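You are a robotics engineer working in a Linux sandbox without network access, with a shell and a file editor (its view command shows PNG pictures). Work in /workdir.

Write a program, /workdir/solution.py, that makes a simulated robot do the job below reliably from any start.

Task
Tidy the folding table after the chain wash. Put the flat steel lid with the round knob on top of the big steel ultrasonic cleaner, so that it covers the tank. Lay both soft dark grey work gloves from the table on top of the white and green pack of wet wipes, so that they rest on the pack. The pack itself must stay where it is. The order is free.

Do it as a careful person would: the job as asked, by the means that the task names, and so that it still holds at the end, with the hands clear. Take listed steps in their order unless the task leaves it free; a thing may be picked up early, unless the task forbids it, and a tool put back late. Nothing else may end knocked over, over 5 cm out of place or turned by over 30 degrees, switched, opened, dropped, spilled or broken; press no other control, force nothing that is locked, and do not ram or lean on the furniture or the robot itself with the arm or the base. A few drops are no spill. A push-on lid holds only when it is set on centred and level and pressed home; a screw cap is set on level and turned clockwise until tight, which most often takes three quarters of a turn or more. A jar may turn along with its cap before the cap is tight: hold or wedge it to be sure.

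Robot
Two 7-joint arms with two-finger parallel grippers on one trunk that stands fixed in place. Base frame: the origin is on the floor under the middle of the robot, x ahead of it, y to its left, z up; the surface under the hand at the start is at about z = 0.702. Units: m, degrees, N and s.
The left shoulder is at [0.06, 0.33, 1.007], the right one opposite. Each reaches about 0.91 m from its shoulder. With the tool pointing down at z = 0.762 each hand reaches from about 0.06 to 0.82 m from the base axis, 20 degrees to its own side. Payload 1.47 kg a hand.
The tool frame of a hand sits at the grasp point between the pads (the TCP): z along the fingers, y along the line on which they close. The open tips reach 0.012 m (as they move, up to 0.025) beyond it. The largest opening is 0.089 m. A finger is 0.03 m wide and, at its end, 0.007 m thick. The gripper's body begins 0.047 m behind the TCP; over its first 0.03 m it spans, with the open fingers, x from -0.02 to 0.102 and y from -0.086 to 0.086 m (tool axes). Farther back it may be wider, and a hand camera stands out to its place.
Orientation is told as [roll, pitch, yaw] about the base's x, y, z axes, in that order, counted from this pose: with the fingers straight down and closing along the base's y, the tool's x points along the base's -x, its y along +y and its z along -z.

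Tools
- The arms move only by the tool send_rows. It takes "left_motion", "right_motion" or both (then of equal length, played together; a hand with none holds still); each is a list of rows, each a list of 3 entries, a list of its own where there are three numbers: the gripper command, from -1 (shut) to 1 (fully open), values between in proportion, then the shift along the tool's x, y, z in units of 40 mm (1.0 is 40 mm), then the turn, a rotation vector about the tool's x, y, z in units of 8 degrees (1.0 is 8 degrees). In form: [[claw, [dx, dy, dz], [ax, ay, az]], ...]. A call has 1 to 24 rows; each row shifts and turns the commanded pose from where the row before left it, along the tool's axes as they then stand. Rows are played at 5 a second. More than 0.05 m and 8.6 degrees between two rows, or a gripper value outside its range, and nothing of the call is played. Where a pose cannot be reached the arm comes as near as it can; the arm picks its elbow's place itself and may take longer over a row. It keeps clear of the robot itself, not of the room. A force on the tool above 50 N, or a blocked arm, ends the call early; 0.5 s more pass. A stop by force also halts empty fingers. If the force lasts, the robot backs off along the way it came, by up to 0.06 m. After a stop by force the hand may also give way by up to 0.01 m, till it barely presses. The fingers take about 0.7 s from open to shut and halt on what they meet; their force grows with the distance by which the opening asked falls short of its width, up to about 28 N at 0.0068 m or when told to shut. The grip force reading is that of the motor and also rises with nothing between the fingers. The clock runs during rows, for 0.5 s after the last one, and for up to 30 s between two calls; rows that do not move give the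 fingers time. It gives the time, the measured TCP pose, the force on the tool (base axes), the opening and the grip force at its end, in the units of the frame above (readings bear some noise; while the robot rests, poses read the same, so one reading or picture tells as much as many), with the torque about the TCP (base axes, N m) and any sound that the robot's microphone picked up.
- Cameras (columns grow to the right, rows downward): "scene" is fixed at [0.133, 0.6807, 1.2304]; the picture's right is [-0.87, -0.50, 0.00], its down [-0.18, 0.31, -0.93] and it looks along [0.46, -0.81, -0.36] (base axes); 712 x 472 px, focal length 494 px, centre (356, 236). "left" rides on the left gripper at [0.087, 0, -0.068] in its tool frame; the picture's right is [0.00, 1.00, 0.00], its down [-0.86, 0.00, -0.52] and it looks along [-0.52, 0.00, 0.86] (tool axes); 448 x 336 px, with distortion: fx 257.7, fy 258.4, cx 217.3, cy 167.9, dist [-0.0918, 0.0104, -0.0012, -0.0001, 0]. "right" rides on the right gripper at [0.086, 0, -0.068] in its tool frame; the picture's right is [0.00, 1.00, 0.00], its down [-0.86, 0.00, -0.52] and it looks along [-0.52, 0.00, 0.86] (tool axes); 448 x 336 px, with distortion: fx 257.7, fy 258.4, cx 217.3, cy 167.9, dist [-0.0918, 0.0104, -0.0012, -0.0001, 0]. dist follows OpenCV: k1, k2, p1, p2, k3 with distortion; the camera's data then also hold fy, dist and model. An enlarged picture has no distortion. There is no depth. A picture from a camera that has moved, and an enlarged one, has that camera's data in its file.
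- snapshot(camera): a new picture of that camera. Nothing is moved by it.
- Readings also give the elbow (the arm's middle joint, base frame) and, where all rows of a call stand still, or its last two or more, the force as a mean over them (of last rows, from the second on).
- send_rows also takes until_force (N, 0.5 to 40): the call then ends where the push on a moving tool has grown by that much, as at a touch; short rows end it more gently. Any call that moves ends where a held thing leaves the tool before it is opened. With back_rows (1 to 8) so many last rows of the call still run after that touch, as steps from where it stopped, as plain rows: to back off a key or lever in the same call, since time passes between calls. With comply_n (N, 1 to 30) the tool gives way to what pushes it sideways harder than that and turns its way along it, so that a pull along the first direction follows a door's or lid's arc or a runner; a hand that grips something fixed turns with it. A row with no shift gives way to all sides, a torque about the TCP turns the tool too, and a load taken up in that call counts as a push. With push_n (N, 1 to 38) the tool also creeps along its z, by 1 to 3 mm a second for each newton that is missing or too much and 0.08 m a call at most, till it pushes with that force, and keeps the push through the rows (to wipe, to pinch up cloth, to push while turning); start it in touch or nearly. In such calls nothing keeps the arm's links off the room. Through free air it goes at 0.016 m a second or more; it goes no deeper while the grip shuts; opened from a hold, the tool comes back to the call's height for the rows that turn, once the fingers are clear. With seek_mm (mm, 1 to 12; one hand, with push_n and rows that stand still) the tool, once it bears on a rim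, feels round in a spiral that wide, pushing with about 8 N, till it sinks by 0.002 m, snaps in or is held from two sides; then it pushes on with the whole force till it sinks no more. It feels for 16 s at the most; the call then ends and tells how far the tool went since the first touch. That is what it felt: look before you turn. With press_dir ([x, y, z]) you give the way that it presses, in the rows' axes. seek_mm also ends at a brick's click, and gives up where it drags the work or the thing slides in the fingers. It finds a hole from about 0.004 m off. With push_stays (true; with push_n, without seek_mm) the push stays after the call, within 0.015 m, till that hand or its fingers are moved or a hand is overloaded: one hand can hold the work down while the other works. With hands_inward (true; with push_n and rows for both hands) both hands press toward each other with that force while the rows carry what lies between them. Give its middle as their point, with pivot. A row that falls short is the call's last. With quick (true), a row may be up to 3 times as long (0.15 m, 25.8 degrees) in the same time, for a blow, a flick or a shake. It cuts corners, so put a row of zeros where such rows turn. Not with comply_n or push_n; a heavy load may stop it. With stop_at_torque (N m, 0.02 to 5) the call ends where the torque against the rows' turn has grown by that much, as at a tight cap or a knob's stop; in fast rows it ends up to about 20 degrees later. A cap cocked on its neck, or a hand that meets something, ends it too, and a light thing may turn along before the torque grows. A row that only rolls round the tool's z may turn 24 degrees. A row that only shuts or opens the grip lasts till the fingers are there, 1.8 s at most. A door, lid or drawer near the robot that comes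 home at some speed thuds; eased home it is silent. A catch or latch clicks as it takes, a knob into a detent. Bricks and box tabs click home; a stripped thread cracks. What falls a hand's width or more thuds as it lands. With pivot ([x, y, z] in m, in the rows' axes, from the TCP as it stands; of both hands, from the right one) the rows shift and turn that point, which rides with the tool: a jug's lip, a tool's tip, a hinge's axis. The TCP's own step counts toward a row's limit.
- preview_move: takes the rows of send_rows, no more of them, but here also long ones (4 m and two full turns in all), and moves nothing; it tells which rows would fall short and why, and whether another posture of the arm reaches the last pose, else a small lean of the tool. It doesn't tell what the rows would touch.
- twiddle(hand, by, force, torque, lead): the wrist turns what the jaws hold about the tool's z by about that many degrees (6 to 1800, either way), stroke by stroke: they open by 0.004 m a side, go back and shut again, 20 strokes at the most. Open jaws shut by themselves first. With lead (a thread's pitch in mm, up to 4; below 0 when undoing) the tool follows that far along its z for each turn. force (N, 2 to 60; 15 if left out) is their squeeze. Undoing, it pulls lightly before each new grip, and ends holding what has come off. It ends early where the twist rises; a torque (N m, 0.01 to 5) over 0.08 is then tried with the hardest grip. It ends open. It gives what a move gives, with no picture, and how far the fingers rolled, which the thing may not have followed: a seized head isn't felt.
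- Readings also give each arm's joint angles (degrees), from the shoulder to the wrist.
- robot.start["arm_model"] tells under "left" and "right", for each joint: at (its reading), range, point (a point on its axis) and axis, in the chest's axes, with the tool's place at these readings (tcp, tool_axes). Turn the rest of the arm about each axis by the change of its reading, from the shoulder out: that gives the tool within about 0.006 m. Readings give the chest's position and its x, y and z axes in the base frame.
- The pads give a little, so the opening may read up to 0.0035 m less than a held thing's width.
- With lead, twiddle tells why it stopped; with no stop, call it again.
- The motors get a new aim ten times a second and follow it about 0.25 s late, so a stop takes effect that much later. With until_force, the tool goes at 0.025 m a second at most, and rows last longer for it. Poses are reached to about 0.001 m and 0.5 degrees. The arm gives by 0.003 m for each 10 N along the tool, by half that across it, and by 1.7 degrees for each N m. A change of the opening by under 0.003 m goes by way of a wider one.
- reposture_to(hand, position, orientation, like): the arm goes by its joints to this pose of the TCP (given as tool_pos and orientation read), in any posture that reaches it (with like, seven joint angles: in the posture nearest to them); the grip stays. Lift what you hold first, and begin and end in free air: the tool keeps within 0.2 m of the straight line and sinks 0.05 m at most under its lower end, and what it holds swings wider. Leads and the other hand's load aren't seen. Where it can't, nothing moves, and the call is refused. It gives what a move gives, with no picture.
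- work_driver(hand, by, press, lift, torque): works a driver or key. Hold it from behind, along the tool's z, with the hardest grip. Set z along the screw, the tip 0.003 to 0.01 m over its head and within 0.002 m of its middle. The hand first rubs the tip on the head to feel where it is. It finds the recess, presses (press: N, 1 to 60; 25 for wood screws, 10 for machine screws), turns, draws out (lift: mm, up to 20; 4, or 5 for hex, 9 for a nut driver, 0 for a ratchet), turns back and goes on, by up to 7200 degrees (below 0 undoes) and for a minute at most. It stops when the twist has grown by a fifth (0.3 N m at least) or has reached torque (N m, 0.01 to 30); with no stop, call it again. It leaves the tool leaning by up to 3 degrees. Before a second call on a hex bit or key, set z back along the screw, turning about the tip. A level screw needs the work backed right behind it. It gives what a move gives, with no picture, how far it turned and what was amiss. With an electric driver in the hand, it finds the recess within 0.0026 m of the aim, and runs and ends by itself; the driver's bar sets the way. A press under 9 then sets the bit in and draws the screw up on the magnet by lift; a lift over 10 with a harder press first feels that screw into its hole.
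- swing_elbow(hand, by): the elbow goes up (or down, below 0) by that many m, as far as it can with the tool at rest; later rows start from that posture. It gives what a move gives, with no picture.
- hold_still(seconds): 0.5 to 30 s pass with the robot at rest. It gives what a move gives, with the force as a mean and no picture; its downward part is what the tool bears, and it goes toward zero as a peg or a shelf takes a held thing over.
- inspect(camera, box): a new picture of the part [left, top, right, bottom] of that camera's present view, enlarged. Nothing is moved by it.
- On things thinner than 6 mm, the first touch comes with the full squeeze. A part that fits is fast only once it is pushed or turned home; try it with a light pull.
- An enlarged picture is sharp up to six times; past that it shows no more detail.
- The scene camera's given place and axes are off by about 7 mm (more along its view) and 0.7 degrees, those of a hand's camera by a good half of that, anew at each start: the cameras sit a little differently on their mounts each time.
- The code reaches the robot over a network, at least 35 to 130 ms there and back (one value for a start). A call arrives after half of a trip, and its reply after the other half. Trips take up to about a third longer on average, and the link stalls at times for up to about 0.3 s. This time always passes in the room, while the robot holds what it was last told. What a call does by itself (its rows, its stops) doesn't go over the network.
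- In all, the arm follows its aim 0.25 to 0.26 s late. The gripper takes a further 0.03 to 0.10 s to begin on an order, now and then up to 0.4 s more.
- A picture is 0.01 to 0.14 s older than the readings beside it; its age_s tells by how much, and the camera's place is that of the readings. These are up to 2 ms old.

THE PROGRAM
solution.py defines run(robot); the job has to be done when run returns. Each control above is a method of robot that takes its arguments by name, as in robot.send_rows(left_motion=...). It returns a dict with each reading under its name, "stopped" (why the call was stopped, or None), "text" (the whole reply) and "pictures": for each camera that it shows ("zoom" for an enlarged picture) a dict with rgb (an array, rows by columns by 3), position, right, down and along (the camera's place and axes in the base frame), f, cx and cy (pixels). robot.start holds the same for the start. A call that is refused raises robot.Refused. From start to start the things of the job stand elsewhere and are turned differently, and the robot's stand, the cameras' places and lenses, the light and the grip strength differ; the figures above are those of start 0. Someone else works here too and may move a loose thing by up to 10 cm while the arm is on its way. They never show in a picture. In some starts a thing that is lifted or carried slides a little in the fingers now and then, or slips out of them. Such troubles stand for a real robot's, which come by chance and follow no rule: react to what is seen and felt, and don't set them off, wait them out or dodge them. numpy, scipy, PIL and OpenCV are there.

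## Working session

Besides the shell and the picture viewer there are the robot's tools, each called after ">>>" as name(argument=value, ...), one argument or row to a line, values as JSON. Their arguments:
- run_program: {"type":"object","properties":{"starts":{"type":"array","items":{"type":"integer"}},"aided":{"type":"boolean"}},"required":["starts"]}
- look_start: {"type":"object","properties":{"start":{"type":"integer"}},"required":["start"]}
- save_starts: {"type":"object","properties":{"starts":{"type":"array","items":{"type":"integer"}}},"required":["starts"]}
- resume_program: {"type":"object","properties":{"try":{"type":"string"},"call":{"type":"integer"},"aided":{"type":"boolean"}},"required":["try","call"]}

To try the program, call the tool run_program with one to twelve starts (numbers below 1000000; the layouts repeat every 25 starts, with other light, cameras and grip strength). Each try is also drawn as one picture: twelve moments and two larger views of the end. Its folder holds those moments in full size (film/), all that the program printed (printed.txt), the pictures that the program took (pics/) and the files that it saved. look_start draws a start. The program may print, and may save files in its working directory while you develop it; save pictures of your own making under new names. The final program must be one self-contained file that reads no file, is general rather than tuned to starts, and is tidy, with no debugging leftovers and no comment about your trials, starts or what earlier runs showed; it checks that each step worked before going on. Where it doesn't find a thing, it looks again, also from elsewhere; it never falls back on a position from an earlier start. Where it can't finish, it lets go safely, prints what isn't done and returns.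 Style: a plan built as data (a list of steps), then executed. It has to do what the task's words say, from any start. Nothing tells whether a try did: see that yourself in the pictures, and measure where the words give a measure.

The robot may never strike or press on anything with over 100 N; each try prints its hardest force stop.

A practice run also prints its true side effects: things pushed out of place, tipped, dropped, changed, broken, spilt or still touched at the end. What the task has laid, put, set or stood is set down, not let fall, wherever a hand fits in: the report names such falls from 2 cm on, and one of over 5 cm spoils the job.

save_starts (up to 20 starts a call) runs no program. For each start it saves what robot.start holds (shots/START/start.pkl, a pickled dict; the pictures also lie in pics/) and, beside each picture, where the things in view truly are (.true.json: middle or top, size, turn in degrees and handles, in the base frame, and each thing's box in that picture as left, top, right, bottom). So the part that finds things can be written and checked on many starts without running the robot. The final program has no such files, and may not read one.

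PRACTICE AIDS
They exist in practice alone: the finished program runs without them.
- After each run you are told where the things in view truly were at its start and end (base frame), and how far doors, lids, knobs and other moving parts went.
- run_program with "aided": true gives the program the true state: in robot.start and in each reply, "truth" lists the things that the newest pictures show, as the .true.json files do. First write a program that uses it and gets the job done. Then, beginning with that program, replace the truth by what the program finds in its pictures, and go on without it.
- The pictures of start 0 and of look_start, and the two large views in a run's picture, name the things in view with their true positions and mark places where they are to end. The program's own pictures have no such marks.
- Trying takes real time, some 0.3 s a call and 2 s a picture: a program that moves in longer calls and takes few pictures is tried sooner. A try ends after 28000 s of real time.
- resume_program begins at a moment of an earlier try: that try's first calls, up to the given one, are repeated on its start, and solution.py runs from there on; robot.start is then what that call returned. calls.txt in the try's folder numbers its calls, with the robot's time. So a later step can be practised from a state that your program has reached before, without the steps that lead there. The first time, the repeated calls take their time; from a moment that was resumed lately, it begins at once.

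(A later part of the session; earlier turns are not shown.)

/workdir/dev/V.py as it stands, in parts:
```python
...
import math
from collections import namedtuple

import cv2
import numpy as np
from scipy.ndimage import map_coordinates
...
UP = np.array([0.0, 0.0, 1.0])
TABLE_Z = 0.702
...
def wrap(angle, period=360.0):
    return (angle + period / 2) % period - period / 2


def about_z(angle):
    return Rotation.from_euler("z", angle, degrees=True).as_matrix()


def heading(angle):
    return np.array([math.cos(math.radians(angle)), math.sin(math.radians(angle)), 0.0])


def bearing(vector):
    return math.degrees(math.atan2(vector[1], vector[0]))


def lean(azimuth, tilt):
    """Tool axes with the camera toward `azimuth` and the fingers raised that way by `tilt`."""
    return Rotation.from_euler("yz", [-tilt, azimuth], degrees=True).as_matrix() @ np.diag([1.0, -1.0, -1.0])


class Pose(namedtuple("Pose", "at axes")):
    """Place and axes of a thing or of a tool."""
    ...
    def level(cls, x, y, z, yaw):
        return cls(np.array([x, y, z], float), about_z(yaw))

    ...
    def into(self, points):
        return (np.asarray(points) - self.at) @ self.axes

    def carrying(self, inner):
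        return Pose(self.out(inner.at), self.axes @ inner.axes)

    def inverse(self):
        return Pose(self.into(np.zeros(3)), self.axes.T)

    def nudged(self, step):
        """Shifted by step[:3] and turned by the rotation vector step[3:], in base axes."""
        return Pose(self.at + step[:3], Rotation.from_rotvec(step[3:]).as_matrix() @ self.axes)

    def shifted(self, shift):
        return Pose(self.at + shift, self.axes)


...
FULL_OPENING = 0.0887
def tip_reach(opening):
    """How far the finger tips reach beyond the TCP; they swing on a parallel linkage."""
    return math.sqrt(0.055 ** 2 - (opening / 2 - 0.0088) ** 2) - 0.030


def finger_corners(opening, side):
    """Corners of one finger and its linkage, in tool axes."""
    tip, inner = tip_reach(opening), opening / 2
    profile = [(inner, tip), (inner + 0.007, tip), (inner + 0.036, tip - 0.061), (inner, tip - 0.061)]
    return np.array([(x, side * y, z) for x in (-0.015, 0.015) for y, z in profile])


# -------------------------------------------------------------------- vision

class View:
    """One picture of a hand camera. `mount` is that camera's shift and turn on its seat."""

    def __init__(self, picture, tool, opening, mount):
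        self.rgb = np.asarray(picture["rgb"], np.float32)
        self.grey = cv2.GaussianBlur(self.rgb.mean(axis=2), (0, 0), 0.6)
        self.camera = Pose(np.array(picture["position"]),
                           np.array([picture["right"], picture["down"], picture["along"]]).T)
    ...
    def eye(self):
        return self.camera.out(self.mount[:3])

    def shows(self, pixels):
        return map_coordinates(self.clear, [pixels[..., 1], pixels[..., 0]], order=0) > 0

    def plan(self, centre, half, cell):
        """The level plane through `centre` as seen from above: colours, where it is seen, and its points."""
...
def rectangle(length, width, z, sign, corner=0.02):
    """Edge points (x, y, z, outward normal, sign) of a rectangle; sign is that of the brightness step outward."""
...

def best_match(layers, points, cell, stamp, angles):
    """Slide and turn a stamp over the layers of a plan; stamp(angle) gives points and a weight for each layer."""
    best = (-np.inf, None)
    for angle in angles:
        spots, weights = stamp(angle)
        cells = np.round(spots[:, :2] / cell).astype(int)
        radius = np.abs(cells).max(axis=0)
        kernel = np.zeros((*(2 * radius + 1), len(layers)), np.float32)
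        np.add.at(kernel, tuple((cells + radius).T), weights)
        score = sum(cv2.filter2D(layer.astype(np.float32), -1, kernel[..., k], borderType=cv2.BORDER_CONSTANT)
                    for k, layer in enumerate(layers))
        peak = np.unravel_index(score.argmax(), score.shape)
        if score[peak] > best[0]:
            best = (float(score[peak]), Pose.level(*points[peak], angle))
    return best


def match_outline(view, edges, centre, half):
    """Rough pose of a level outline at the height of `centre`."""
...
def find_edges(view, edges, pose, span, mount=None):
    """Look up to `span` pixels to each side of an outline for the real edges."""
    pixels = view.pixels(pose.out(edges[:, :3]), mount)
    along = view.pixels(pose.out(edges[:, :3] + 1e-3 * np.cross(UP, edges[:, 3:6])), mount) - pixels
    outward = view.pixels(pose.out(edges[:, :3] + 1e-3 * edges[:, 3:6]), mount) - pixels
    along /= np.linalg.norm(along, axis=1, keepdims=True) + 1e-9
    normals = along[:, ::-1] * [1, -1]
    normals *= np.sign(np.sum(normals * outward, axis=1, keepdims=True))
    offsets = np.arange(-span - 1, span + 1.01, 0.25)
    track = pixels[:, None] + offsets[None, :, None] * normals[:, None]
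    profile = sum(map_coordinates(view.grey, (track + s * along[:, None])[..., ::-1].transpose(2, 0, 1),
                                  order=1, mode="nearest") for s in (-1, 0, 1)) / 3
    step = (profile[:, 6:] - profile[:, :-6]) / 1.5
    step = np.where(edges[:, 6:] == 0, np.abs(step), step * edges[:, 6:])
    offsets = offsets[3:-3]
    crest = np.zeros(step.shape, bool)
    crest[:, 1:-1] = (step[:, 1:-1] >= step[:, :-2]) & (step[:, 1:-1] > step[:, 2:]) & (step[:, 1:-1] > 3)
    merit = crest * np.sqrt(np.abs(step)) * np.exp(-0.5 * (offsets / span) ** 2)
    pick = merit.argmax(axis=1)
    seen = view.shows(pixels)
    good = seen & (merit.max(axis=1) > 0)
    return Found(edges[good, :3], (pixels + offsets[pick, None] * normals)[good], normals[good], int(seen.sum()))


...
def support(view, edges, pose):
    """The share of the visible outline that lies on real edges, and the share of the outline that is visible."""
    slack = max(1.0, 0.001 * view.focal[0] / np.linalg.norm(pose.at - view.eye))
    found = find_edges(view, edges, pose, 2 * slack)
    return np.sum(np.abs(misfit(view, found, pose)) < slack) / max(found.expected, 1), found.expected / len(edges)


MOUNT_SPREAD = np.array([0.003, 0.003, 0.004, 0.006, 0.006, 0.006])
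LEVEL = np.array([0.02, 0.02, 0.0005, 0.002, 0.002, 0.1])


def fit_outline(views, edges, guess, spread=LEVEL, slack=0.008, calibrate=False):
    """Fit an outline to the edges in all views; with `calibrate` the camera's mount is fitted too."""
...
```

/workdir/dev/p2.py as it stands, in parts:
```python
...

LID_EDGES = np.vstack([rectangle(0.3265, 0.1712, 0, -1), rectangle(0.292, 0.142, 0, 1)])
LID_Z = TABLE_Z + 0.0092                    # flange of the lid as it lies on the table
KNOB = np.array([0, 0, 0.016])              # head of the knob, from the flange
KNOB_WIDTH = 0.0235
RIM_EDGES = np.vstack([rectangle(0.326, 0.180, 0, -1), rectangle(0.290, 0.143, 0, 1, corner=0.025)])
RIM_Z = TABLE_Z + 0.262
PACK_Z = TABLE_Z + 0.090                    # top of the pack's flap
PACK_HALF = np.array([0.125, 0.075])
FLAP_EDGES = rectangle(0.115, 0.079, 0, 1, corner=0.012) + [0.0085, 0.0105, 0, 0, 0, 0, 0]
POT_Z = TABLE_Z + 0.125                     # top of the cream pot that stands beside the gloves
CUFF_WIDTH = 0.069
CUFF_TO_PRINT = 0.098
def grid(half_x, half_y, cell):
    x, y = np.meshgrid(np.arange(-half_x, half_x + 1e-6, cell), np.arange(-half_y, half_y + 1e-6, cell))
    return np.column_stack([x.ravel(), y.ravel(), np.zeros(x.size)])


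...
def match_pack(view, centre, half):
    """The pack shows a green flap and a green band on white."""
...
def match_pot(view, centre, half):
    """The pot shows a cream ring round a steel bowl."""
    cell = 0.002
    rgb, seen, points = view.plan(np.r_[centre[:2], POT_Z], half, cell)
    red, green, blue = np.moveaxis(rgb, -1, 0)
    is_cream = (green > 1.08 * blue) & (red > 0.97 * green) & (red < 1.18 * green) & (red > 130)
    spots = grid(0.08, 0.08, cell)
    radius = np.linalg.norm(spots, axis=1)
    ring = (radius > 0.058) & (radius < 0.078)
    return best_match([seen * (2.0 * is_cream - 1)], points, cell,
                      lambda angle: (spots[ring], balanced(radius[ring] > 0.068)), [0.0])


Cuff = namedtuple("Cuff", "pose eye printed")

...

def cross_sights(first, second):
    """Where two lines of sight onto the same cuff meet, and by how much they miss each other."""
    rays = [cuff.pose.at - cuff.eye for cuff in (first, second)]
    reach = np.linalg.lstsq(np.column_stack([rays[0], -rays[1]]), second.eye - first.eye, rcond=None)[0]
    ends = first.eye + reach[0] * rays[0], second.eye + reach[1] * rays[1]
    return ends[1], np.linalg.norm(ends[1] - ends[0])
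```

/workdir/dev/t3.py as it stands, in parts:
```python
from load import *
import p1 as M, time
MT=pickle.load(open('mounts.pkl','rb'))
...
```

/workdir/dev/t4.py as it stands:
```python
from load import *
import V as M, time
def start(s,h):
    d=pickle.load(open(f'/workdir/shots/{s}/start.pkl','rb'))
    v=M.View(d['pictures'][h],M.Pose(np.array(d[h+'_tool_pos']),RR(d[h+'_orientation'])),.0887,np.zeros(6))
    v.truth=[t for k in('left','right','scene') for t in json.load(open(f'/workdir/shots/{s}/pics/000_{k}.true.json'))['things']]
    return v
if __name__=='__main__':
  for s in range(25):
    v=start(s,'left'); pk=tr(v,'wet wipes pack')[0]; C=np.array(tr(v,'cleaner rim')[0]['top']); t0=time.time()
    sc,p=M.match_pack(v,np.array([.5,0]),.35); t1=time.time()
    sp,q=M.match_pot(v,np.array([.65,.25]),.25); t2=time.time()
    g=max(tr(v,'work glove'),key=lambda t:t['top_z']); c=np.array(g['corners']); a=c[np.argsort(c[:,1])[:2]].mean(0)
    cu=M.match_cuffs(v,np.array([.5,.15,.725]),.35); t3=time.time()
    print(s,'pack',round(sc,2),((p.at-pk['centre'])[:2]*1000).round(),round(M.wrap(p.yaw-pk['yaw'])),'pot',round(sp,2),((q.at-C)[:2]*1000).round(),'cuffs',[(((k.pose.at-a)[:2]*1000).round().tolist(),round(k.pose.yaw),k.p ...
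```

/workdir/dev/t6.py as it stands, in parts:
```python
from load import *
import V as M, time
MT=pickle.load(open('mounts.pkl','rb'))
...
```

View /workdir/dev/m.png

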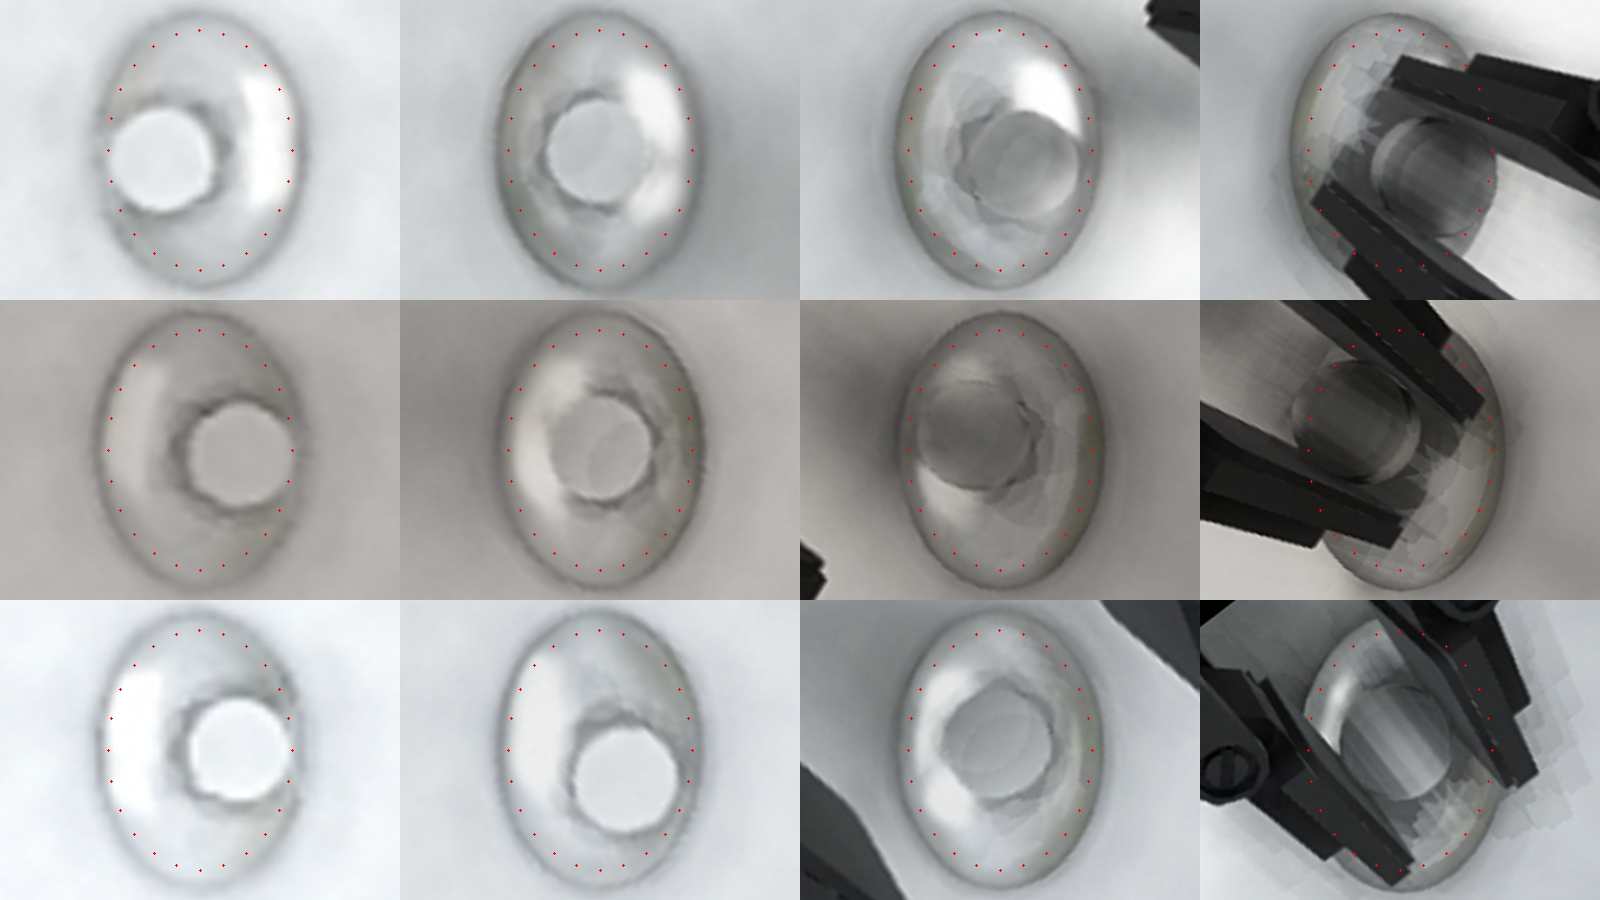

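```bash
cd /workdir/dev && df -h /workdir | tail -1 && python - <<'E'
import re
a=open('p1.py').read(); b=open('p2.py').read()
a=a.replace('''from collections import namedtuple
''','''from collections import namedtuple
from functools import partial
from itertools import product
''')
a=a.replace('''    profile = [(inner, tip), (inner + 0.007, tip), (inner + 0.036, tip - 0.061), (inner, tip - 0.061)]
    return np.array([(x, side * y, z) for x in (-0.015, 0.015) for y, z in profile])
''','''    profile = [(inner, tip), (inner + 0.007, tip), (inner + 0.036, tip - 0.061),
               (max(inner + 0.042, 0.06), -0.07), (inner, -0.07)]
    return np.array([(x, side * y, z) for x in (-0.015, 0.015) for y, z in profile])


def hand_points(opening):
    """Points on the skin of fingers, camera, gripper body and wrist, in tool axes."""
    slabs = [(-0.02, 0.102, 0.03, -0.047), (-0.065, 0.102, 0.04, -0.09), (-0.065, 0.07, 0.045, -0.14),
             (-0.055, 0.055, 0.055, -0.2), (-0.055, 0.055, 0.055, -0.28)]
    body = [(x, y, z) for back, front, half, z in slabs
            for x in np.linspace(back, front, 4) for y in (-half, 0, half)]
    return np.vstack([finger_corners(opening, -1), finger_corners(opening, 1), body])
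''')
a=a.replace('''    def shows(self, pixels):''','''    def middle(self, z):
        """The point at height z in the middle of what the fingers leave free of the picture."""
        ray = self.camera.axes @ [0, -0.15, 1]
        return self.eye + ray * (z - self.eye[2]) / ray[2]

    def shows(self, pixels):''')
a=a.replace('''def best_match(''','''def oval(half_x, half_y, z, sign):
    turn = np.linspace(0, 2 * np.pi, 48, endpoint=False)
    normals = np.column_stack([half_y * np.cos(turn), half_x * np.sin(turn), 0 * turn])
    normals /= np.linalg.norm(normals, axis=1, keepdims=True)
    return np.column_stack([half_x * np.cos(turn), half_y * np.sin(turn), z + 0 * turn, normals, sign + 0 * turn])


def best_match(''')
a=a.replace('''    step = (profile[:, 6:] - profile[:, :-6]) / 1.5
    step = np.where(edges[:, 6:] == 0, np.abs(step), step * edges[:, 6:])
''','''    step = (profile[:, 6:] - profile[:, :-6]) / 1.5 * edges[:, 6:]
''')
b=b.replace('''LID_EDGES = np.vstack([rectangle(0.3265, 0.1712, 0, -1), rectangle(0.292, 0.142, 0, 1)])
''','''FLANGE_EDGES = np.vstack([rectangle(0.3265, 0.1712, 0, -1), rectangle(0.292, 0.142, 0, 1)])
DOME_EDGES = oval(0.0265, 0.0355, -0.008, 1)
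LID_EDGES = np.vstack([FLANGE_EDGES, DOME_EDGES])
''')
b=b.replace('''FLAP_EDGES = rectangle(0.115, 0.079, 0, 1, corner=0.012) + [0.0085, 0.0105, 0, 0, 0, 0, 0]
POT_Z = TABLE_Z + 0.125 ''','''POT_Z = TABLE_Z + 0.110 ''')
b=b.replace('''    spots = grid(0.08, 0.08, cell)
    radius = np.linalg.norm(spots, axis=1)
    ring = (radius > 0.058) & (radius < 0.078)''','''    spots = grid(0.086, 0.086, cell)
    radius = np.linalg.norm(spots, axis=1)
    ring = (radius > 0.062) & (radius < 0.086)''').replace('radius[ring] > 0.068','radius[ring] > 0.074')
i=b.index('Cuff = namedtuple'); j=b.index('def cross_sights')
b=b[:i]+'''class Cuff(namedtuple("Cuff", "pose eye lettering")):
    """A sight of a glove: the middle of its orange trim with x toward the fingers, and how much print shows."""

    def at_height(self, z):
        ray = self.pose.at - self.eye
        return Pose(self.eye + ray * (z - self.eye[2]) / ray[2], self.pose.axes)


def glove_layers(rgb, seen, cell):
    """Where a plan shows orange trim, white print on dark cloth, and dark cloth."""
    red, green, blue = np.moveaxis(rgb, -1, 0)
    hue = (green - blue) / np.maximum(red - blue, 1)
    orange = (red > 1.4 * blue) & (red > blue + 40) & (hue > 0.2) & (hue < 0.68)
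    grey = rgb.mean(axis=2)
    size = int(0.012 / cell) | 1
    ground = cv2.morphologyEx(grey, cv2.MORPH_OPEN, np.ones((size, size), np.uint8))
    plain = np.ptp(rgb, axis=2) < 0.2 * grey + 8
    printed = plain & (grey > 1.5 * ground + 20) & (ground < 130)
    return orange & seen, printed & seen, plain & (grey < 140) & seen


def match_cuffs(view, centre, half):
    """All gloves near `centre`, taken to lie at its height; the one that shows the most print comes first."""
    cell = 0.002
    rgb, seen, points = view.plan(centre, half, cell)
    orange = glove_layers(rgb, seen, cell)[0]
    count, labels = cv2.connectedComponents(cv2.dilate(orange.astype(np.uint8), np.ones((3, 3), np.uint8)))
    cuffs = []
    for label in range(1, count):
        trim = points[orange & (labels == label)]
        if len(trim) < 25:
            continue
        axis = np.linalg.svd(trim - trim.mean(axis=0), full_matrices=False)[2][0]
        along = (trim - trim.mean(axis=0)) @ axis
        side_by_side = np.ptp(along) > 1.5 * CUFF_WIDTH
        for t in [along.min() + CUFF_WIDTH / 2, along.max() - CUFF_WIDTH / 2] if side_by_side else [0]:
            ways = [refine_cuff(view, Pose.level(*(trim.mean(axis=0) + t * axis), bearing(axis) + turn))
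                    for turn in (-90, 90)]
            if any(ways):
                cuffs.append(max(filter(None, ways), key=lambda cuff: cuff.lettering))
    return sorted(cuffs, key=lambda cuff: -cuff.lettering)


def refine_cuff(view, pose):
    """Centre a rough cuff pose on the trim and aim it along the glove; None where there is no glove."""
    cell = 0.001
    rgb, seen, points = view.plan(pose.out([0.06, 0, 0]), 0.11, cell)
    orange, printed, dark = glove_layers(rgb, seen, cell)
    for depth, reach in (0.014, 0.055), (0.009, 0.04), (0.007, 0.036):
        local = pose.into(points)
        trim = local[orange & (np.abs(local[..., 0]) < depth) & (np.abs(local[..., 1]) < 0.042)]
        if len(trim) < 100 or np.ptp(trim[:, 1]) < 0.6 * CUFF_WIDTH:
            return None
        middle = np.array([np.median(trim[:, 0]), np.percentile(trim[:, 1], [3, 97]).mean(), 0])
        turn = -math.degrees(math.atan(np.polyfit(trim[:, 1], trim[:, 0], 1)[0]))
        letters = local[printed & (np.linalg.norm(local - [CUFF_TO_PRINT, 0, 0], axis=-1) < reach)]
        lettering = len(letters) if len(letters) > 150 and letters[:, :2].std(axis=0).min() > 0.006 else 0
        if lettering:
            turn = 0.3 * turn + 0.7 * bearing(letters.mean(axis=0) - middle)
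        pose = Pose.level(*pose.out(middle), pose.yaw + turn)
    wrist = seen & (np.abs(local[..., 0] - 0.04) < 0.025) & (np.abs(local[..., 1]) < 0.025)
    return Cuff(pose, view.eye, lettering) if dark[wrist].sum() > 0.85 * max(wrist.sum(), 500) else None


'''+b[j:]
c='''

def is_lid(view, pose, least=0.6):
    """Whether both the flange and the dome under the knob show where `pose` has them."""
    flange, share = support(view, FLANGE_EDGES, pose)
    return flange > least and share > 0.15 and support(view, DOME_EDGES, pose)[0] > 0.3


def spot_lid(view):
    """The lid on the table, on the cleaner, or resting on something between the two."""
    for z in LID_Z, RIM_Z, LID_Z + 0.04, PACK_Z + 0.01:
        if view.eye[2] > z + 0.15:
            rough = match_outline(view, FLANGE_EDGES, view.middle(z), 0.4)[1]
            for slack in 0.01, 0.03:
                pose = fit_outline([view], LID_EDGES, rough, FREE, slack)[0]
                if is_lid(view, pose) and support(view, FLANGE_EDGES, pose)[1] > 0.6:
                    return pose
    return None


def spot_rim(view):
    rough = match_outline(view, RIM_EDGES, view.middle(RIM_Z), 0.35)[1]
    pose = fit_outline([view], RIM_EDGES, rough)[0]
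    good, share = support(view, RIM_EDGES, pose)
    return pose if good > 0.5 and share > 0.6 else None


def spot_pack(view):
    score, pose = match_pack(view, view.middle(PACK_Z), 0.38)
    return pose if score > 0.6 else None


def spot_pot(view):
    score, pose = match_pot(view, view.middle(POT_Z), 0.3)
    return pose if score > 0.45 else None


# ---------------------------------------------------------------------- arms

class Trouble(Exception):
    """A step did not go as planned."""


class Arm:
    def __init__(self, robot, side):
        self.robot, self.side = robot, side
        self.sign = 1 if side == "left" else -1
        self.shoulder = np.array([0.06, 0.33 * self.sign, 1.007])
        self.reading = robot.start
        self.opening = FULL_OPENING
        self.mount = np.zeros(6)

    @property
    def pose(self):
        turn = Rotation.from_euler("xyz", self.reading[self.side + "_orientation"], degrees=True)
        return Pose(np.array(self.reading[self.side + "_tool_pos"]), turn.as_matrix() @ np.diag([-1.0, 1.0, -1.0]))

    @property
    def width(self):
        return self.reading[self.side + "_gripper_width"]

    def azimuth(self, pose):
        """The camera's bearing, counted the way round that this wrist can turn from its rest."""
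        return wrap(pose.yaw + 20 * self.sign) - 20 * self.sign

    def twist(self, pose):
        return abs(self.azimuth(pose) - bearing(pose.at - self.shoulder))

    def reaches(self, pose):
        x, y, z = pose.into(self.shoulder)
        return math.hypot(z + 0.247, math.hypot(x, y) - 0.076) < 0.632

    def path(self, goals, step=0.04):
        """Poses, one for each row, that lead through the goals."""
        poses, start = [], self.pose
        for goal in goals:
            first, turn = self.azimuth(start), self.azimuth(goal) - self.azimuth(start)
            tilt = about_z(-first) @ start.axes
            swing = Rotation.from_matrix(about_z(-first - turn) @ goal.axes @ tilt.T).as_rotvec(degrees=True)
            count = math.ceil(max(np.linalg.norm(goal.at - start.at) / step, math.hypot(turn, *swing) / 7, 1))
            for t in np.arange(1, count + 1) / count:
                axes = about_z(first + t * turn) @ Rotation.from_rotvec(t * swing, degrees=True).as_matrix() @ tilt
                poses.append(Pose(start.at + t * (goal.at - start.at), axes))
            start = goal
        return poses

    def play(self, poses, openings=None, **options):
        """Send poses as rows; tell whether they ended at a touch that was asked for."""
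        openings = [self.opening] * len(poses) if openings is None else openings
        self.opening = openings[-1]
        for first in range(0, len(poses), 24):
            rows, here = [], self.pose
            for pose, opening in zip(poses[first:first + 24], openings[first:]):
                step = here.inverse().carrying(pose)
                turn = Rotation.from_matrix(step.axes).as_rotvec(degrees=True)
                rows.append([2 * opening / FULL_OPENING - 1, (step.at / 0.04).tolist(), (turn / 8).tolist()])
                here = pose
            try:
                self.reading = self.robot.send_rows(**{self.side + "_motion": rows}, **options)
            except self.robot.Refused as refusal:
                raise Trouble(f"a move was refused: {refusal}") from refusal
            stopped = self.reading["stopped"]
            if stopped and "as much as was asked" in stopped:
                return True
            if stopped:
                raise Trouble(stopped)
        return False

    def move(self, *goals, step=0.04):
        self.play(self.path(goals, step))
        if np.linalg.norm(self.pose.at - goals[-1].at) > 0.012:
            raise Trouble(f"the {self.side} hand fell short of its goal")

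    def feel(self, goal, force=4.0, step=0.003):
        """Creep toward a goal; tell whether something was touched on the way."""
        return self.play(self.path([goal], step), until_force=force)

    def grip(self, opening):
        self.play([self.pose] * 4, [opening] * 4)

    def rest(self, seconds):
        self.reading = self.robot.hold_still(seconds=seconds)

    def look(self):
        picture = self.robot.snapshot(camera=self.side)["pictures"][self.side]
        return View(picture, self.pose, self.width, self.mount)


class Block(namedtuple("Block", "top half radius")):
    """An upright obstacle: the pose of its top, half its sides, and a radius added all round."""

    def gap(self, points):
        local = self.top.into(points)
        beyond = np.abs(local[..., :2]) - self.half
        aside = np.linalg.norm(np.maximum(beyond, 0), axis=-1) + np.minimum(beyond.max(axis=-1), 0) - self.radius
        above = local[..., 2]
        return np.min(np.hypot(np.maximum(aside, 0), np.maximum(above, 0)) + np.minimum(np.maximum(aside, above), 0))


# ------------------------------------------------------------------- the job

CAMERA = np.array([0.087, 0, -0.068])
LOOKOUTS = {"left": [(0.5, 0.15), (0.65, 0.3), (0.4, -0.05), (0.4, 0.35), (0.6, -0.05)],
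            "right": [(0.5, -0.35), (0.5, -0.05), (0.7, -0.35), (0.35, -0.45), (0.7, 0.0)]}
KNOB_OPENING = 0.055
CUFF_OPENING = 0.086
CUFF_DEPTH = 0.029                          # from the trim to where the fingers take the cuff
LID_LOAD = grid(0.163, 0.086, 0.0407) - 0.009 * UP
GLOVE_LOAD = np.array([(x, y, -drop * x) for x in (0.1, 0.2) for y in (-0.045, 0.045) for drop in (0, 0.55)])


class Job:
    """The steps of the job, and what they have found out about the table."""

    def __init__(self, robot):
        self.left, self.right = Arm(robot, "left"), Arm(robot, "right")
        self.rim = self.pack = self.pot = None
        self.lid = self.seat = self.held_lid = None
        self.cuff = None
        self.laid = []
        self.taken_from = None

    # Getting about

    def obstacles(self):
        blocks = []
        if self.rim:
            blocks.append(Block(self.rim, (0.165, 0.09), 0))
        if self.pack:
            blocks.append(Block(self.pack, PACK_HALF - 0.01, 0.01))
        if self.pot:
            blocks += [Block(self.pot.shifted(rise * UP), (0, 0), radius)
                       for rise, radius in ((-0.025, 0.108), (0.01, 0.094), (0.3, 0.055))]
        for cuff in self.laid:
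            blocks.append(Block(Pose(cuff.out([0.112, 0, 0.02]), cuff.axes), (0.112, 0.045), 0))
        return blocks

    def gap(self, poses, body):
        """The least distance between the obstacles and a body, given in tool axes, at any of the poses."""
        points = np.vstack([pose.out(body) for pose in poses])
        return min([1.0] + [block.gap(points) for block in self.obstacles()])

    def travel(self, arm, goal, load=(), step=0.04):
        """Go to a pose by the lowest route that keeps hand and load clear."""
        start = arm.pose
        body = np.vstack([hand_points(max(arm.opening, arm.width)), *load])
        wanted = min(0.025, self.gap([start, goal], body) - 0.002)

        def raised(pose, z):
            return pose.shifted(max(0.0, z - pose.at[2]) * UP)

        routes = [[goal]]
        for z in 0.86, 0.94, 1.02, 1.1, 1.18:
            inboard = Pose(np.array([0.42, (start.at[1] + goal.at[1]) / 2, z]), goal.axes)
            routes += [[raised(goal, z), goal], [raised(start, z), raised(goal, z), goal],
                       [raised(start, z), inboard, raised(goal, z), goal]]
        for route in routes:
            if all(map(arm.reaches, route[:-1])) and self.gap(arm.path(route, 0.015), body) >= wanted:
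                return arm.move(*route, step=step)
        raise Trouble(f"there is no clear way for the {arm.side} hand")

    def look_at(self, arm, target, azimuth=0.0, distance=0.42, tilt=21):
        """Take a picture of a place, from straight above it or as near to that as the arm gets."""
        sight = np.array([-math.sin(math.radians(21)), 0, math.cos(math.radians(21))])
        for turn, extra in product((0, -25, 25, -50, 50), range(0, 35, 5)):
            axes = lean(azimuth + turn, tilt + extra)
            pose = Pose(target - axes @ (CAMERA + distance * sight), axes)
            if arm.reaches(pose) and arm.twist(pose) < 150 and self.gap([pose], hand_points(FULL_OPENING)) > 0.02:
                arm.opening = FULL_OPENING
                self.travel(arm, pose)
                return arm.look()
        raise Trouble(f"the {arm.side} camera cannot get a view")

    def search(self, arm, spot, name, z, near=()):
        """Look for a thing from where the hand is, then from one lookout after another."""
        found = spot(arm.look())
        for place in [*near, *LOOKOUTS[arm.side]]:
            if found is None:
                found = spot(self.look_at(arm, np.r_[place[:2], z], distance=0.45, tilt=21 + 80 * (z - TABLE_Z)))
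        if found is None:
            raise Trouble(f"{name} is nowhere to be seen")
        return found

    def park(self, arm):
        arm.opening = FULL_OPENING
        self.travel(arm, Pose(np.array([0.33, 0.4 * arm.sign, 1.13]), lean(0, 15)))

    def recover(self, arm):
        """Set down what the hand still holds where it came from, let go and rise."""
        arm.rest(1.5)
        taken_from, self.taken_from = self.taken_from, None
        if taken_from and arm.opening == 0 and arm.width > 0.002:
            self.travel(arm, taken_from.shifted(0.12 * UP), step=0.03)
            arm.move(taken_from.shifted(0.03 * UP), step=0.02)
            arm.feel(taken_from)
        if arm.opening < KNOB_OPENING:
            arm.grip(CUFF_OPENING if arm is self.left else KNOB_OPENING)
        rise = min(0.12, 1.05 - arm.pose.at[2])
        if rise > 0:
            arm.move(arm.pose.shifted(rise * UP), step=0.02)

    # Taking stock

    def find_pack(self):
        self.pack = self.search(self.left, spot_pack, "the pack of wipes", PACK_Z)

    def calibrate_right_camera(self):
        """The lid, seen from three sides, shows how the camera sits on its mount."""
        lid = self.search(self.right, spot_lid, "the lid", LID_Z)
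        views = [self.look_at(self.right, lid.at, azimuth, tilt=tilt) for azimuth, tilt in ((130, 5), (50, 15), (-30, 30))]
        lid, mount = fit_outline(views, LID_EDGES, lid._replace(at=np.r_[lid.at[:2], LID_Z], axes=about_z(lid.yaw)),
                                 slack=0.014, calibrate=True)
        for view in views:
            view.mount = mount
        if not all(is_lid(view, lid, 0.75) for view in views):
            raise Trouble("the views of the lid do not agree")
        self.lid, self.right.mount = lid, mount

    def find_cleaner(self):
        ahead = [(0.72, 0.0), (0.72, -0.15), (0.72, 0.15)]
        self.rim = self.search(self.right, spot_rim, "the cleaner", RIM_Z, ahead)
        rim = spot_rim(self.view_of_tank(self.right))
        if rim is None or np.linalg.norm(rim.at - self.rim.at) > 0.015:
            raise Trouble("the views of the cleaner do not agree")
        self.rim = rim

    def view_of_tank(self, arm):
        return self.look_at(arm, self.rim.at, -15 * arm.sign, 0.31, 42)

    def calibrate_left_camera(self):
        """The top of the cleaner, whose place the right camera has measured, does the same for the left camera."""
        covered = self.lid is not None and np.linalg.norm(self.lid.at - self.rim.at) < 0.02
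        edges, known = (LID_EDGES, self.lid) if covered else (RIM_EDGES, self.rim)
        views = [self.look_at(self.left, known.at, azimuth, 0.33, 42) for azimuth in (-45, 5)]
        known, mount = fit_outline(views, edges, known, KNOWN, slack=0.014, calibrate=True)
        for view in views:
            view.mount = mount
        if not all(support(view, edges, known)[0] > 0.6 for view in views):
            raise Trouble("the left camera does not see the cleaner where the right one did")
        self.left.mount = mount

    def find_pot(self):
        rough = self.search(self.left, spot_pot, "the pot", POT_Z, [self.rim.at + [-0.1, 0.25, 0]])
        self.pot = rough
        self.pot = spot_pot(self.look_at(self.left, rough.at, 0, 0.36, 40)) or rough

    # The lid

    def seats(self):
        return [Pose.level(*self.rim.at + 0.001 * UP, self.rim.yaw + turn) for turn in (0, 180)]

    def find_lid(self):
        rough = self.search(self.right, spot_lid, "the lid", LID_Z, [self.lid.at] if self.lid else [])
        on_cleaner = rough.at[2] > RIM_Z - 0.05
        view = self.view_of_tank(self.right) if on_cleaner else self.look_at(self.right, rough.at, 0, 0.38)
        self.lid = self.follow_lid(view, rough, FREE, 0.012)

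    @staticmethod
    def follow_lid(view, expected, spread, slack=0.008):
        lid = fit_outline([view], LID_EDGES, expected, spread, slack)[0]
        if not is_lid(view, lid):
            raise Trouble("the lid is not where it was")
        return lid

    def choose_knob_grip(self):
        """The most upright grip, in the lid's axes, with which the hand reaches both the lid and the cleaner."""
        arm, options = self.right, []
        for turn, tilt, seat in product(range(0, 360, 5), range(16, 48, 2), self.seats()):
            grip = Pose(KNOB + 0.012 * UP - 0.004 * heading(turn), lean(turn, tilt))
            ends = [self.lid.carrying(grip), seat.carrying(grip)]
            if all(arm.reaches(end.shifted(rise * UP)) and arm.twist(end) < 140 for end in ends for rise in (0, 0.06)):
                crowding = max(0.0, 0.025 - self.gap(ends[:1], hand_points(KNOB_OPENING)))
                options.append((tilt + 0.15 * arm.twist(ends[0]) + 0.03 * arm.twist(ends[1]) + 1500 * crowding, grip, seat))
        if not options:
            raise Trouble("the lid is out of reach")
        return min(options, key=lambda option: option[0])[1:]

    def grasp_lid(self):
        arm = self.right
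        grip, self.seat = self.choose_knob_grip()
        arm.opening = KNOB_OPENING
        self.travel(arm, self.lid.carrying(grip).shifted(0.06 * UP))
        self.lid = self.follow_lid(arm.look(), self.lid, NEAR)
        grasp = self.lid.carrying(grip)
        arm.move(grasp.shifted(0.035 * UP), step=0.02)
        arm.feel(grasp)
        self.lid = self.follow_lid(arm.look(), self.lid, NEAR)
        if np.linalg.norm(self.lid.carrying(grip).at - arm.pose.at) > 0.005:
            raise Trouble("the fingers are not round the knob")
        arm.grip(0)
        self.check_knob_held()
        self.taken_from = arm.pose
        self.held_lid = arm.pose.inverse().carrying(self.lid)

    def check_knob_held(self):
        if abs(self.right.width - KNOB_WIDTH) > 0.007:
            raise Trouble("the knob is not between the fingers")

    def place_for_hand(self, rise):
        """See how the lid now sits in the fingers; give the hand's pose that holds it `rise` above its seat."""
        self.check_knob_held()
        arm = self.right
        view, expected = arm.look(), arm.pose.carrying(self.held_lid)
        for slack in 0.005, 0.012, 0.025:
            lid = fit_outline([view], LID_EDGES, expected, HELD, slack)[0]
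            if support(view, FLANGE_EDGES, lid)[0] > 0.7:
                self.held_lid = arm.pose.inverse().carrying(lid)
                return self.seat.shifted(rise * UP).carrying(self.held_lid.inverse())
        raise Trouble("the lid has shifted too far in the fingers")

    def carry_lid(self):
        arm = self.right
        arm.move(arm.pose.shifted(np.clip(self.seat.at[2] + 0.04 - self.lid.at[2], 0.03, 0.125) * UP), step=0.02)
        goal = self.place_for_hand(0.04)
        self.travel(arm, goal, [self.held_lid.out(LID_LOAD)], step=0.03)

    def seat_lid(self):
        arm = self.right
        arm.move(self.place_for_hand(0.017), step=0.008)
        home = self.place_for_hand(0.0)
        arm.move(home.shifted(0.015 * UP), step=0.005)
        arm.feel(home.shifted(-0.005 * UP), step=0.0015)
        for radius in 0.003, 0.0055:
            if arm.pose.at[2] > home.at[2] + 0.002:
                self.ease_in(radius)
        self.taken_from = None
        arm.grip(KNOB_OPENING)
        arm.move(arm.pose.shifted(0.04 * UP - 0.03 * arm.pose.axes[:, 2]), step=0.02)

    def ease_in(self, radius):
        """Circle under a light push till the lid's recess drops into the tank."""
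        here = self.right.pose
        circle = [here.nudged(np.r_[radius * min(1, k / 12) * heading(52 * k), 0, 0, 6 * radius * math.sin(1.3 * k)])
                  for k in range(21)]
        self.right.play([here, *circle, here, here], push_n=3, comply_n=4, press_dir=(-UP @ here.axes).tolist())

    def check_lid(self):
        self.lid = self.follow_lid(self.view_of_tank(self.right), self.seat, FREE, 0.012)
        offset = self.seat.into(self.lid.at)
        if np.linalg.norm(offset[:2]) > 0.005 or offset[2] > 0.003 or self.lid.axes[2, 2] < math.cos(math.radians(1.3)):
            raise Trouble("the lid does not sit flat on the tank")

    # The gloves

    def on_pack(self, cuff):
        middle = self.pack.into(cuff.at_height(PACK_Z + 0.01).out([0.11, 0, 0]))
        return bool(np.all(np.abs(middle[:2]) < PACK_HALF - [0.05, 0.015]))

    def spot_loose_glove(self, view):
        cuffs = match_cuffs(view, view.middle(TABLE_Z + 0.018), 0.4)
        return next((cuff for cuff in cuffs if cuff.lettering and not self.on_pack(cuff)), None)

    @staticmethod
    def follow_cuff(view, expected, within):
        cuffs = [cuff for cuff in match_cuffs(view, expected.at, within + 0.05)
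                 if np.linalg.norm(cuff.pose.at - expected.at) < within]
        if not cuffs:
            raise Trouble("the glove is not where it was")
        return min(cuffs, key=lambda cuff: np.linalg.norm(cuff.pose.at - expected.at))

    def find_glove(self):
        """Two sights of a glove's cuff give its place and height."""
        arm = self.left
        near = [self.cuff.out([0.08, 0, 0])] if self.cuff else []
        rough = self.search(arm, self.spot_loose_glove, "a glove that is not on the pack", TABLE_Z, near).pose
        first = self.follow_cuff(self.look_at(arm, rough.out([0.03, 0, 0]), rough.yaw, 0.26, 28), rough, 0.06)
        second = self.follow_cuff(self.look_at(arm, first.pose.out([0.045, 0, 0]), first.pose.yaw, 0.23, 4),
                                  first.pose, 0.06)
        at, miss = cross_sights(first, second)
        if miss > 0.006 or not TABLE_Z - 0.005 < at[2] < PACK_Z + 0.05:
            raise Trouble("the views of the glove do not agree")
        self.cuff = second.at_height(max(at[2], TABLE_Z + 0.007))

    def choose_cuff_grip(self, cuff):
        """The hand's pose across a cuff that stays clearest of the things round it, and its gap to them."""
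        options = []
        for depth, turn, tilt in product((0, -0.005, 0.005), (0, -5, 5, -10, 10), (0, 5, 10, 15)):
            axes = lean(cuff.yaw + turn, tilt)
            tips = cuff.out([CUFF_DEPTH + depth, 0, -0.007 + 0.011 * math.sin(math.radians(tilt))])
            pose = Pose(tips - tip_reach(CUFF_OPENING) * axes[:, 2], axes)
            if self.left.reaches(pose) and self.left.twist(pose) < 155:
                gap = self.gap([pose], hand_points(CUFF_OPENING))
                options.append((min(gap, 0.012) - 0.0004 * abs(turn) - 0.0002 * tilt - 0.4 * abs(depth), pose, gap))
        if not options:
            raise Trouble("the glove is out of reach")
        return max(options, key=lambda option: option[0])[1:]

    def grasp_glove(self):
        arm = self.left
        grasp, gap = self.choose_cuff_grip(self.cuff)
        if gap < -0.005:
            raise Trouble("the glove lies too close to other things")
        arm.opening = CUFF_OPENING
        self.travel(arm, grasp.shifted(0.04 * UP), step=0.025)
        arm.feel(grasp, force=3)
        self.follow_cuff(arm.look(), self.cuff, 0.01)
        if arm.pose.at[2] > grasp.at[2] + 0.005:
            raise Trouble("the fingers met something above the cuff")
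        start = arm.pose
        freer = max((-1, 1), key=lambda side: self.gap([start], finger_corners(CUFF_OPENING, side)))
        openings = [0.08, 0.072, 0.064, 0.056, 0.046, 0.035, 0.024, 0.012, 0, 0, 0]
        arm.play([start.shifted(start.axes @ [0, freer * (CUFF_OPENING - max(opening, 0.012)) / 2,
                                              tip_reach(CUFF_OPENING) - tip_reach(opening)])
                  for opening in openings], openings)
        self.taken_from = arm.pose
        self.check_cuff_held()
        arm.move(arm.pose.shifted(0.08 * UP), step=0.02)
        self.check_cuff_held()

    def check_cuff_held(self):
        if self.left.width < 0.002:
            raise Trouble("the cuff is not between the fingers")

    def choose_bed(self):
        """Where the hand is to let go so that the glove lies along the free half of the pack."""
        arm, options = self.left, []
        for end, side, aside, tilt in product((0, 180), (-1, 1), (0.04, 0.033, 0.026, 0.02), (15, 8)):
            along = Pose.level(*self.pack.at, self.pack.yaw + end)
            bed = Pose.level(*along.out([-0.112, side * aside, 0]), along.yaw - side * (aside - 0.028) * 400)
            pose = Pose(bed.out([CUFF_DEPTH - 0.004, 0, 0.035]), lean(bed.yaw, tilt))
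            if not arm.reaches(pose) or arm.twist(pose) > 150:
                continue
            middle = bed.out([0.11, 0, 0])
            overlap = sum(max(0.0, 0.065 - abs(along.into(cuff.out([0.11, 0, 0]))[1] - along.into(middle)[1]))
                          + 0.01 * (abs(wrap(cuff.yaw - bed.yaw)) > 90) for cuff in self.laid)
            crowding = max(0.0, 0.015 - self.gap([pose.shifted(0.03 * UP)], hand_points(CUFF_OPENING)))
            cost = (3 * crowding + overlap + 0.04 - aside + 0.0002 * (15 - tilt) + 0.002 * side
                    + 0.00005 * abs(arm.azimuth(pose) - 40))
            options.append((cost, pose))
        if not options:
            raise Trouble("the pack is out of reach")
        return min(options, key=lambda option: option[0])[1]

    def lay_glove(self):
        arm = self.left
        release = self.choose_bed()
        self.travel(arm, release.shifted(0.1 * UP), [GLOVE_LOAD @ lean(0, 8)], step=0.03)
        self.check_cuff_held()
        arm.move(release.shifted(0.015 * UP), step=0.015)
        arm.feel(release.shifted(-0.016 * UP), force=3, step=0.002)
        self.check_cuff_held()
        self.taken_from = None
        arm.grip(CUFF_OPENING)
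        arm.move(arm.pose.shifted(0.09 * UP), step=0.015)

    def count_gloves(self):
        """From straight above the pack, what shows over its top lies on it."""
        view = self.look_at(self.left, self.pack.at, 0, 0.33)
        score, pack = match_pack(view, self.pack.at, 0.25)
        if score > 0.4:
            self.pack = pack
        self.laid = [cuff.pose for cuff in match_cuffs(view, self.pack.at + 0.01 * UP, 0.2) if self.on_pack(cuff)]
        return len(self.laid)

    def check_gloves(self, wanted):
        if self.count_gloves() < wanted:
            raise Trouble("the glove does not lie on the pack")


Task = namedtuple("Task", "name arm steps tries")


def make_plan(job):
    left, right = job.left, job.right
    move_glove = [job.count_gloves, job.find_glove, job.grasp_glove, job.lay_glove]
    return [
        Task("find the pack", left, [job.find_pack, partial(job.park, left)], 2),
        Task("calibrate the right camera", right, [job.calibrate_right_camera], 3),
        Task("find the cleaner", right, [job.find_cleaner], 3),
        Task("put the lid on the cleaner", right,
             [job.find_lid, job.grasp_lid, job.carry_lid, job.seat_lid, job.check_lid], 7),
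        Task("take the right hand away", right, [partial(job.park, right)], 2),
        Task("calibrate the left camera", left, [job.calibrate_left_camera], 2),
        Task("find the pot", left, [job.find_pot], 1),
        Task("lay the first glove on the pack", left, [*move_glove, partial(job.check_gloves, 1)], 6),
        Task("lay the second glove on the pack", left, [*move_glove[1:], partial(job.check_gloves, 2)], 6),
        Task("take the left hand away", left, [partial(job.park, left)], 2),
    ]


def carry_out(job, task):
    for _ in range(task.tries):
        try:
            for step in task.steps:
                step()
            return True
        except Trouble as trouble:
            print(f"{task.name}: {trouble}")
            try:
                job.recover(task.arm)
            except Trouble as further:
                print(f"{task.name}: while letting go, {further}")
    return False


def run(robot):
    job = Job(robot)
    undone = [task.name for task in make_plan(job) if not carry_out(job, task)]
    print("Not done: " + "; ".join(undone) if undone else "The lid covers the tank and both gloves lie on the pack.")
'''
a=a.replace('''LEVEL = np.array([0.02, 0.02, 0.0005, 0.002, 0.002, 0.1])
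''','''# How far a pose may be from its guess: shift in m, then turn in rad.
LEVEL = np.array([0.02, 0.02, 0.0005, 0.002, 0.002, 0.1])
FREE = np.array([0.03, 0.03, 0.03, 0.2, 0.2, 0.2])
NEAR = np.array([0.003, 0.003, 0.001, 0.005, 0.005, 0.03])
HELD = np.array([0.002, 0.002, 0.002, 0.05, 0.05, 0.05])
KNOWN = np.array([0.0003, 0.0003, 0.0003, 0.002, 0.002, 0.002])
''')
open('main.py','w').write(a+b+c)
E
cat > wrap.py <<'E'


# ---- dev wrapper
import pickle, sys, traceback
_LOG=open('log.txt','w'); _N=[0]; _T={}
def log(*a): print(*a,file=_LOG,flush=True)
def _r(v,k=1000): return np.round(np.asarray(v,float)*k,1).tolist()
def _ps(p): return None if p is None else (_r(p.at),round(p.yaw,1),round(math.degrees(math.acos(min(1,abs(p.axes[2,2])))),1))
def _caller():
    return '>'.join([f.name for f in traceback.extract_stack() if hasattr(Job,f.name) and f.name!='__init__'][:3])
def _tr(r):
    out=[]
    for t in r.get('truth',[]):
        if t['name']=='steel lid': out.append(('lid',_r(t['centre']),t['yaw'],t['tilt']))
        if t['name']=='wet wipes pack': out.append(('pack',_r(t['centre']),t['yaw']))
        if t['name']=='work glove': out.append(('gl',_r(t['centre']),t['top_z']))
    return out
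class _Rob:
    def __init__(s,r): s.r=r; s.start=r.start; s.Refused=r.Refused; s.last=r.start
    def send_rows(s,**k):
        s.last=L=s.r.send_rows(**k); h='left' if 'left_motion' in k else 'right'
        log('  rows',_caller(),len(k[h+'_motion']),'t',L['time_s'],_r(L[h+'_tool_pos']),L[h+'_orientation'],'F',L[h+'_ft_force'],'w',L[h+'_gripper_width'],(L['stopped'] or '')[:90],[v for v in L if 'sound' in v or 'hear' in v],_tr(L))
        return L
    def hold_still(s,**k): s.last=s.r.hold_still(**k); return s.last
    def snapshot(s,camera):
        r=s.r.snapshot(camera=camera); _N[0]+=1; tag=_caller().split('>')[0]
        pickle.dump({'pic':r['pictures'][camera],'truth':r.get('truth',[]),'tag':tag,'cam':camera,'mount':getattr(_J[0],camera).mount,'read':{k:v for k,v in s.last.items() if k not in('pictures','truth','text','arm_model')}},open(f'v{_N[0]:02d}_{tag}.pkl','wb'))
        log('  pic',_N[0],_caller(),_tr(r)); return r
_J=[None]
def _hook(name):
    f=getattr(Job,name)
    def g(s,*a,**k):
        try: r=f(s,*a,**k)
        except Trouble as e: log('TROUBLE',name,e); raise
        if name.startswith('choose'): log('STEP',name,[_ps(x) if isinstance(x,Pose) else x for x in ([r] if isinstance(r,Pose) else r)])
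        else: log('STEP',name,*[f'{k}={_ps(getattr(s,k))}' for k in('rim','pack','pot','lid','cuff') if k in name or (k,name) in(('rim','find_cleaner'),('cuff','find_glove'),('pack','count_gloves'))],*([[_ps(p) for p in s.laid]] if 'count' in name else []),*([_r(s.left.mount),_r(s.right.mount)] if 'calib' in name else []))
        return r
    g.__name__=name; setattr(Job,name,g)
for _n in list(vars(Job)):
    if _n.startswith(('find_','calibrate','grasp','carry','seat_','check_lid','count','lay_','choose','ease','drag','recover')): _hook(_n)
_init=Job.__init__
def _i(s,r): _init(s,r); _J[0]=s
Job.__init__=_i
_run=run
def run(robot): _run(_Rob(robot))
E
cat > mk.sh <<'E'
#!/bin/bash
cd /workdir/dev; cat main.py wrap.py $1 > ../solution.py; python -m pyflakes main.py 2>/dev/null; python -c "import ast;ast.parse(open('../solution.py').read())"
E
chmod +x mk.sh; ./mk.sh; rm p1.py p2.py V.py; sed -i 's/import V as M/import main as M/; s/import p1 as M/import main as M/' t*.py; wc -l main.py
python t4.py | cut -c1-170 | head -25; python t6.py
```

```text
/dev/vda        252G  1.7G   80G   2% /
936 main.py
1 lidhover [-0.1 -0.2  0.1] -0.5 0.0 0 [0.94 0.65]
1 lidheld [31.1  0.4  0.5] -0.6 0.0 0 [0.74 0.34]
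1 lidlift [ 30.8  -1.5 120.8] -0.8 0.4 0 [0.1  0.33]
2 lidhover [ 0.4 -0.1 -0.1] 0.3 0.1 0 [0.99 0.66]
2 lidheld [1.5 0.1 0.3] 0.5 0.0 0 [0.98 0.35]
2 lidlift [ 1.2 -0.  -0.1] 0.6 0.8 0 [1.   0.35]
2 lidcarry [-0.5  1.3  0.7] 1.0 1.4 1 [0.97 0.36]
2 lidabove [-0.8  1.5  0.5] 0.5 1.2 1 [0.99 0.36]
2 liddown [-0.6  1.1  0.9] 0.4 2.3 1 [0.97 0.36]
3 lidhover [ 0.2 -0.2  0.2] -0.7 0.0 0 [0.99 0.66]
3 lidheld [ 0.  -0.2  0.5] -0.4 0.0 0 [0.97 0.33]
3 lidlift [-0.1  0.1  0.6] 0.1 0.4 0 [0.98 0.33]
3 lidcarry [-0.6  0.1  0.9] -0.2 0.8 0 [0.98 0.33]
3 lidabove [-0.6  0.1  1.1] -0.2 0.8 0 [0.98 0.33]
3 liddown [-0.2  0.7  0.4] -0.1 0.5 0 [1.   0.33]
4 lidhover [-0.2 -0.3  0.2] -0.7 0.0 0 [0.95 0.68]
4 lidheld [-0.3 -0.7  0.3] -0.7 0.0 0 [0.9 0.4]
4 lidlift [-0.6 -0.1 -0.3] -0.3 0.8 0 [0.95 0.4 ]
4 lidcarry [-0.2  0.2  1. ] 0.2 1.1 0 [0.98 0.4 ]
4 lidabove [-0.2 -0.1  0.9] 0.2 1.0 0 [0.98 0.4 ]
4 liddown [-0.1 -0.4  0.8] 0.1 3.1 3 [0.98 0.39]Traceback (most recent call last):
  File "/workdir/dev/t4.py", line 15, in <module>
    print(s,'pack',round(sc,2),((p.at-pk['centre'])[:2]*1000).round(),round(M.wrap(p.yaw-pk['yaw'])),'pot',round(sp,2),((q.at-C)[:2]*1000).round(),'cuffs',[(((k.pose.at-a)[:2]*1000).round().tolist(),round(k.pose.yaw),k.printed) for k in cu],np.round([t1-t0,t2-t1,t3-t2],1))
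                                                                                                                                                                                                                         ^^^^^^^^^
AttributeError: 'Cuff' object has no attribute 'printed'
```

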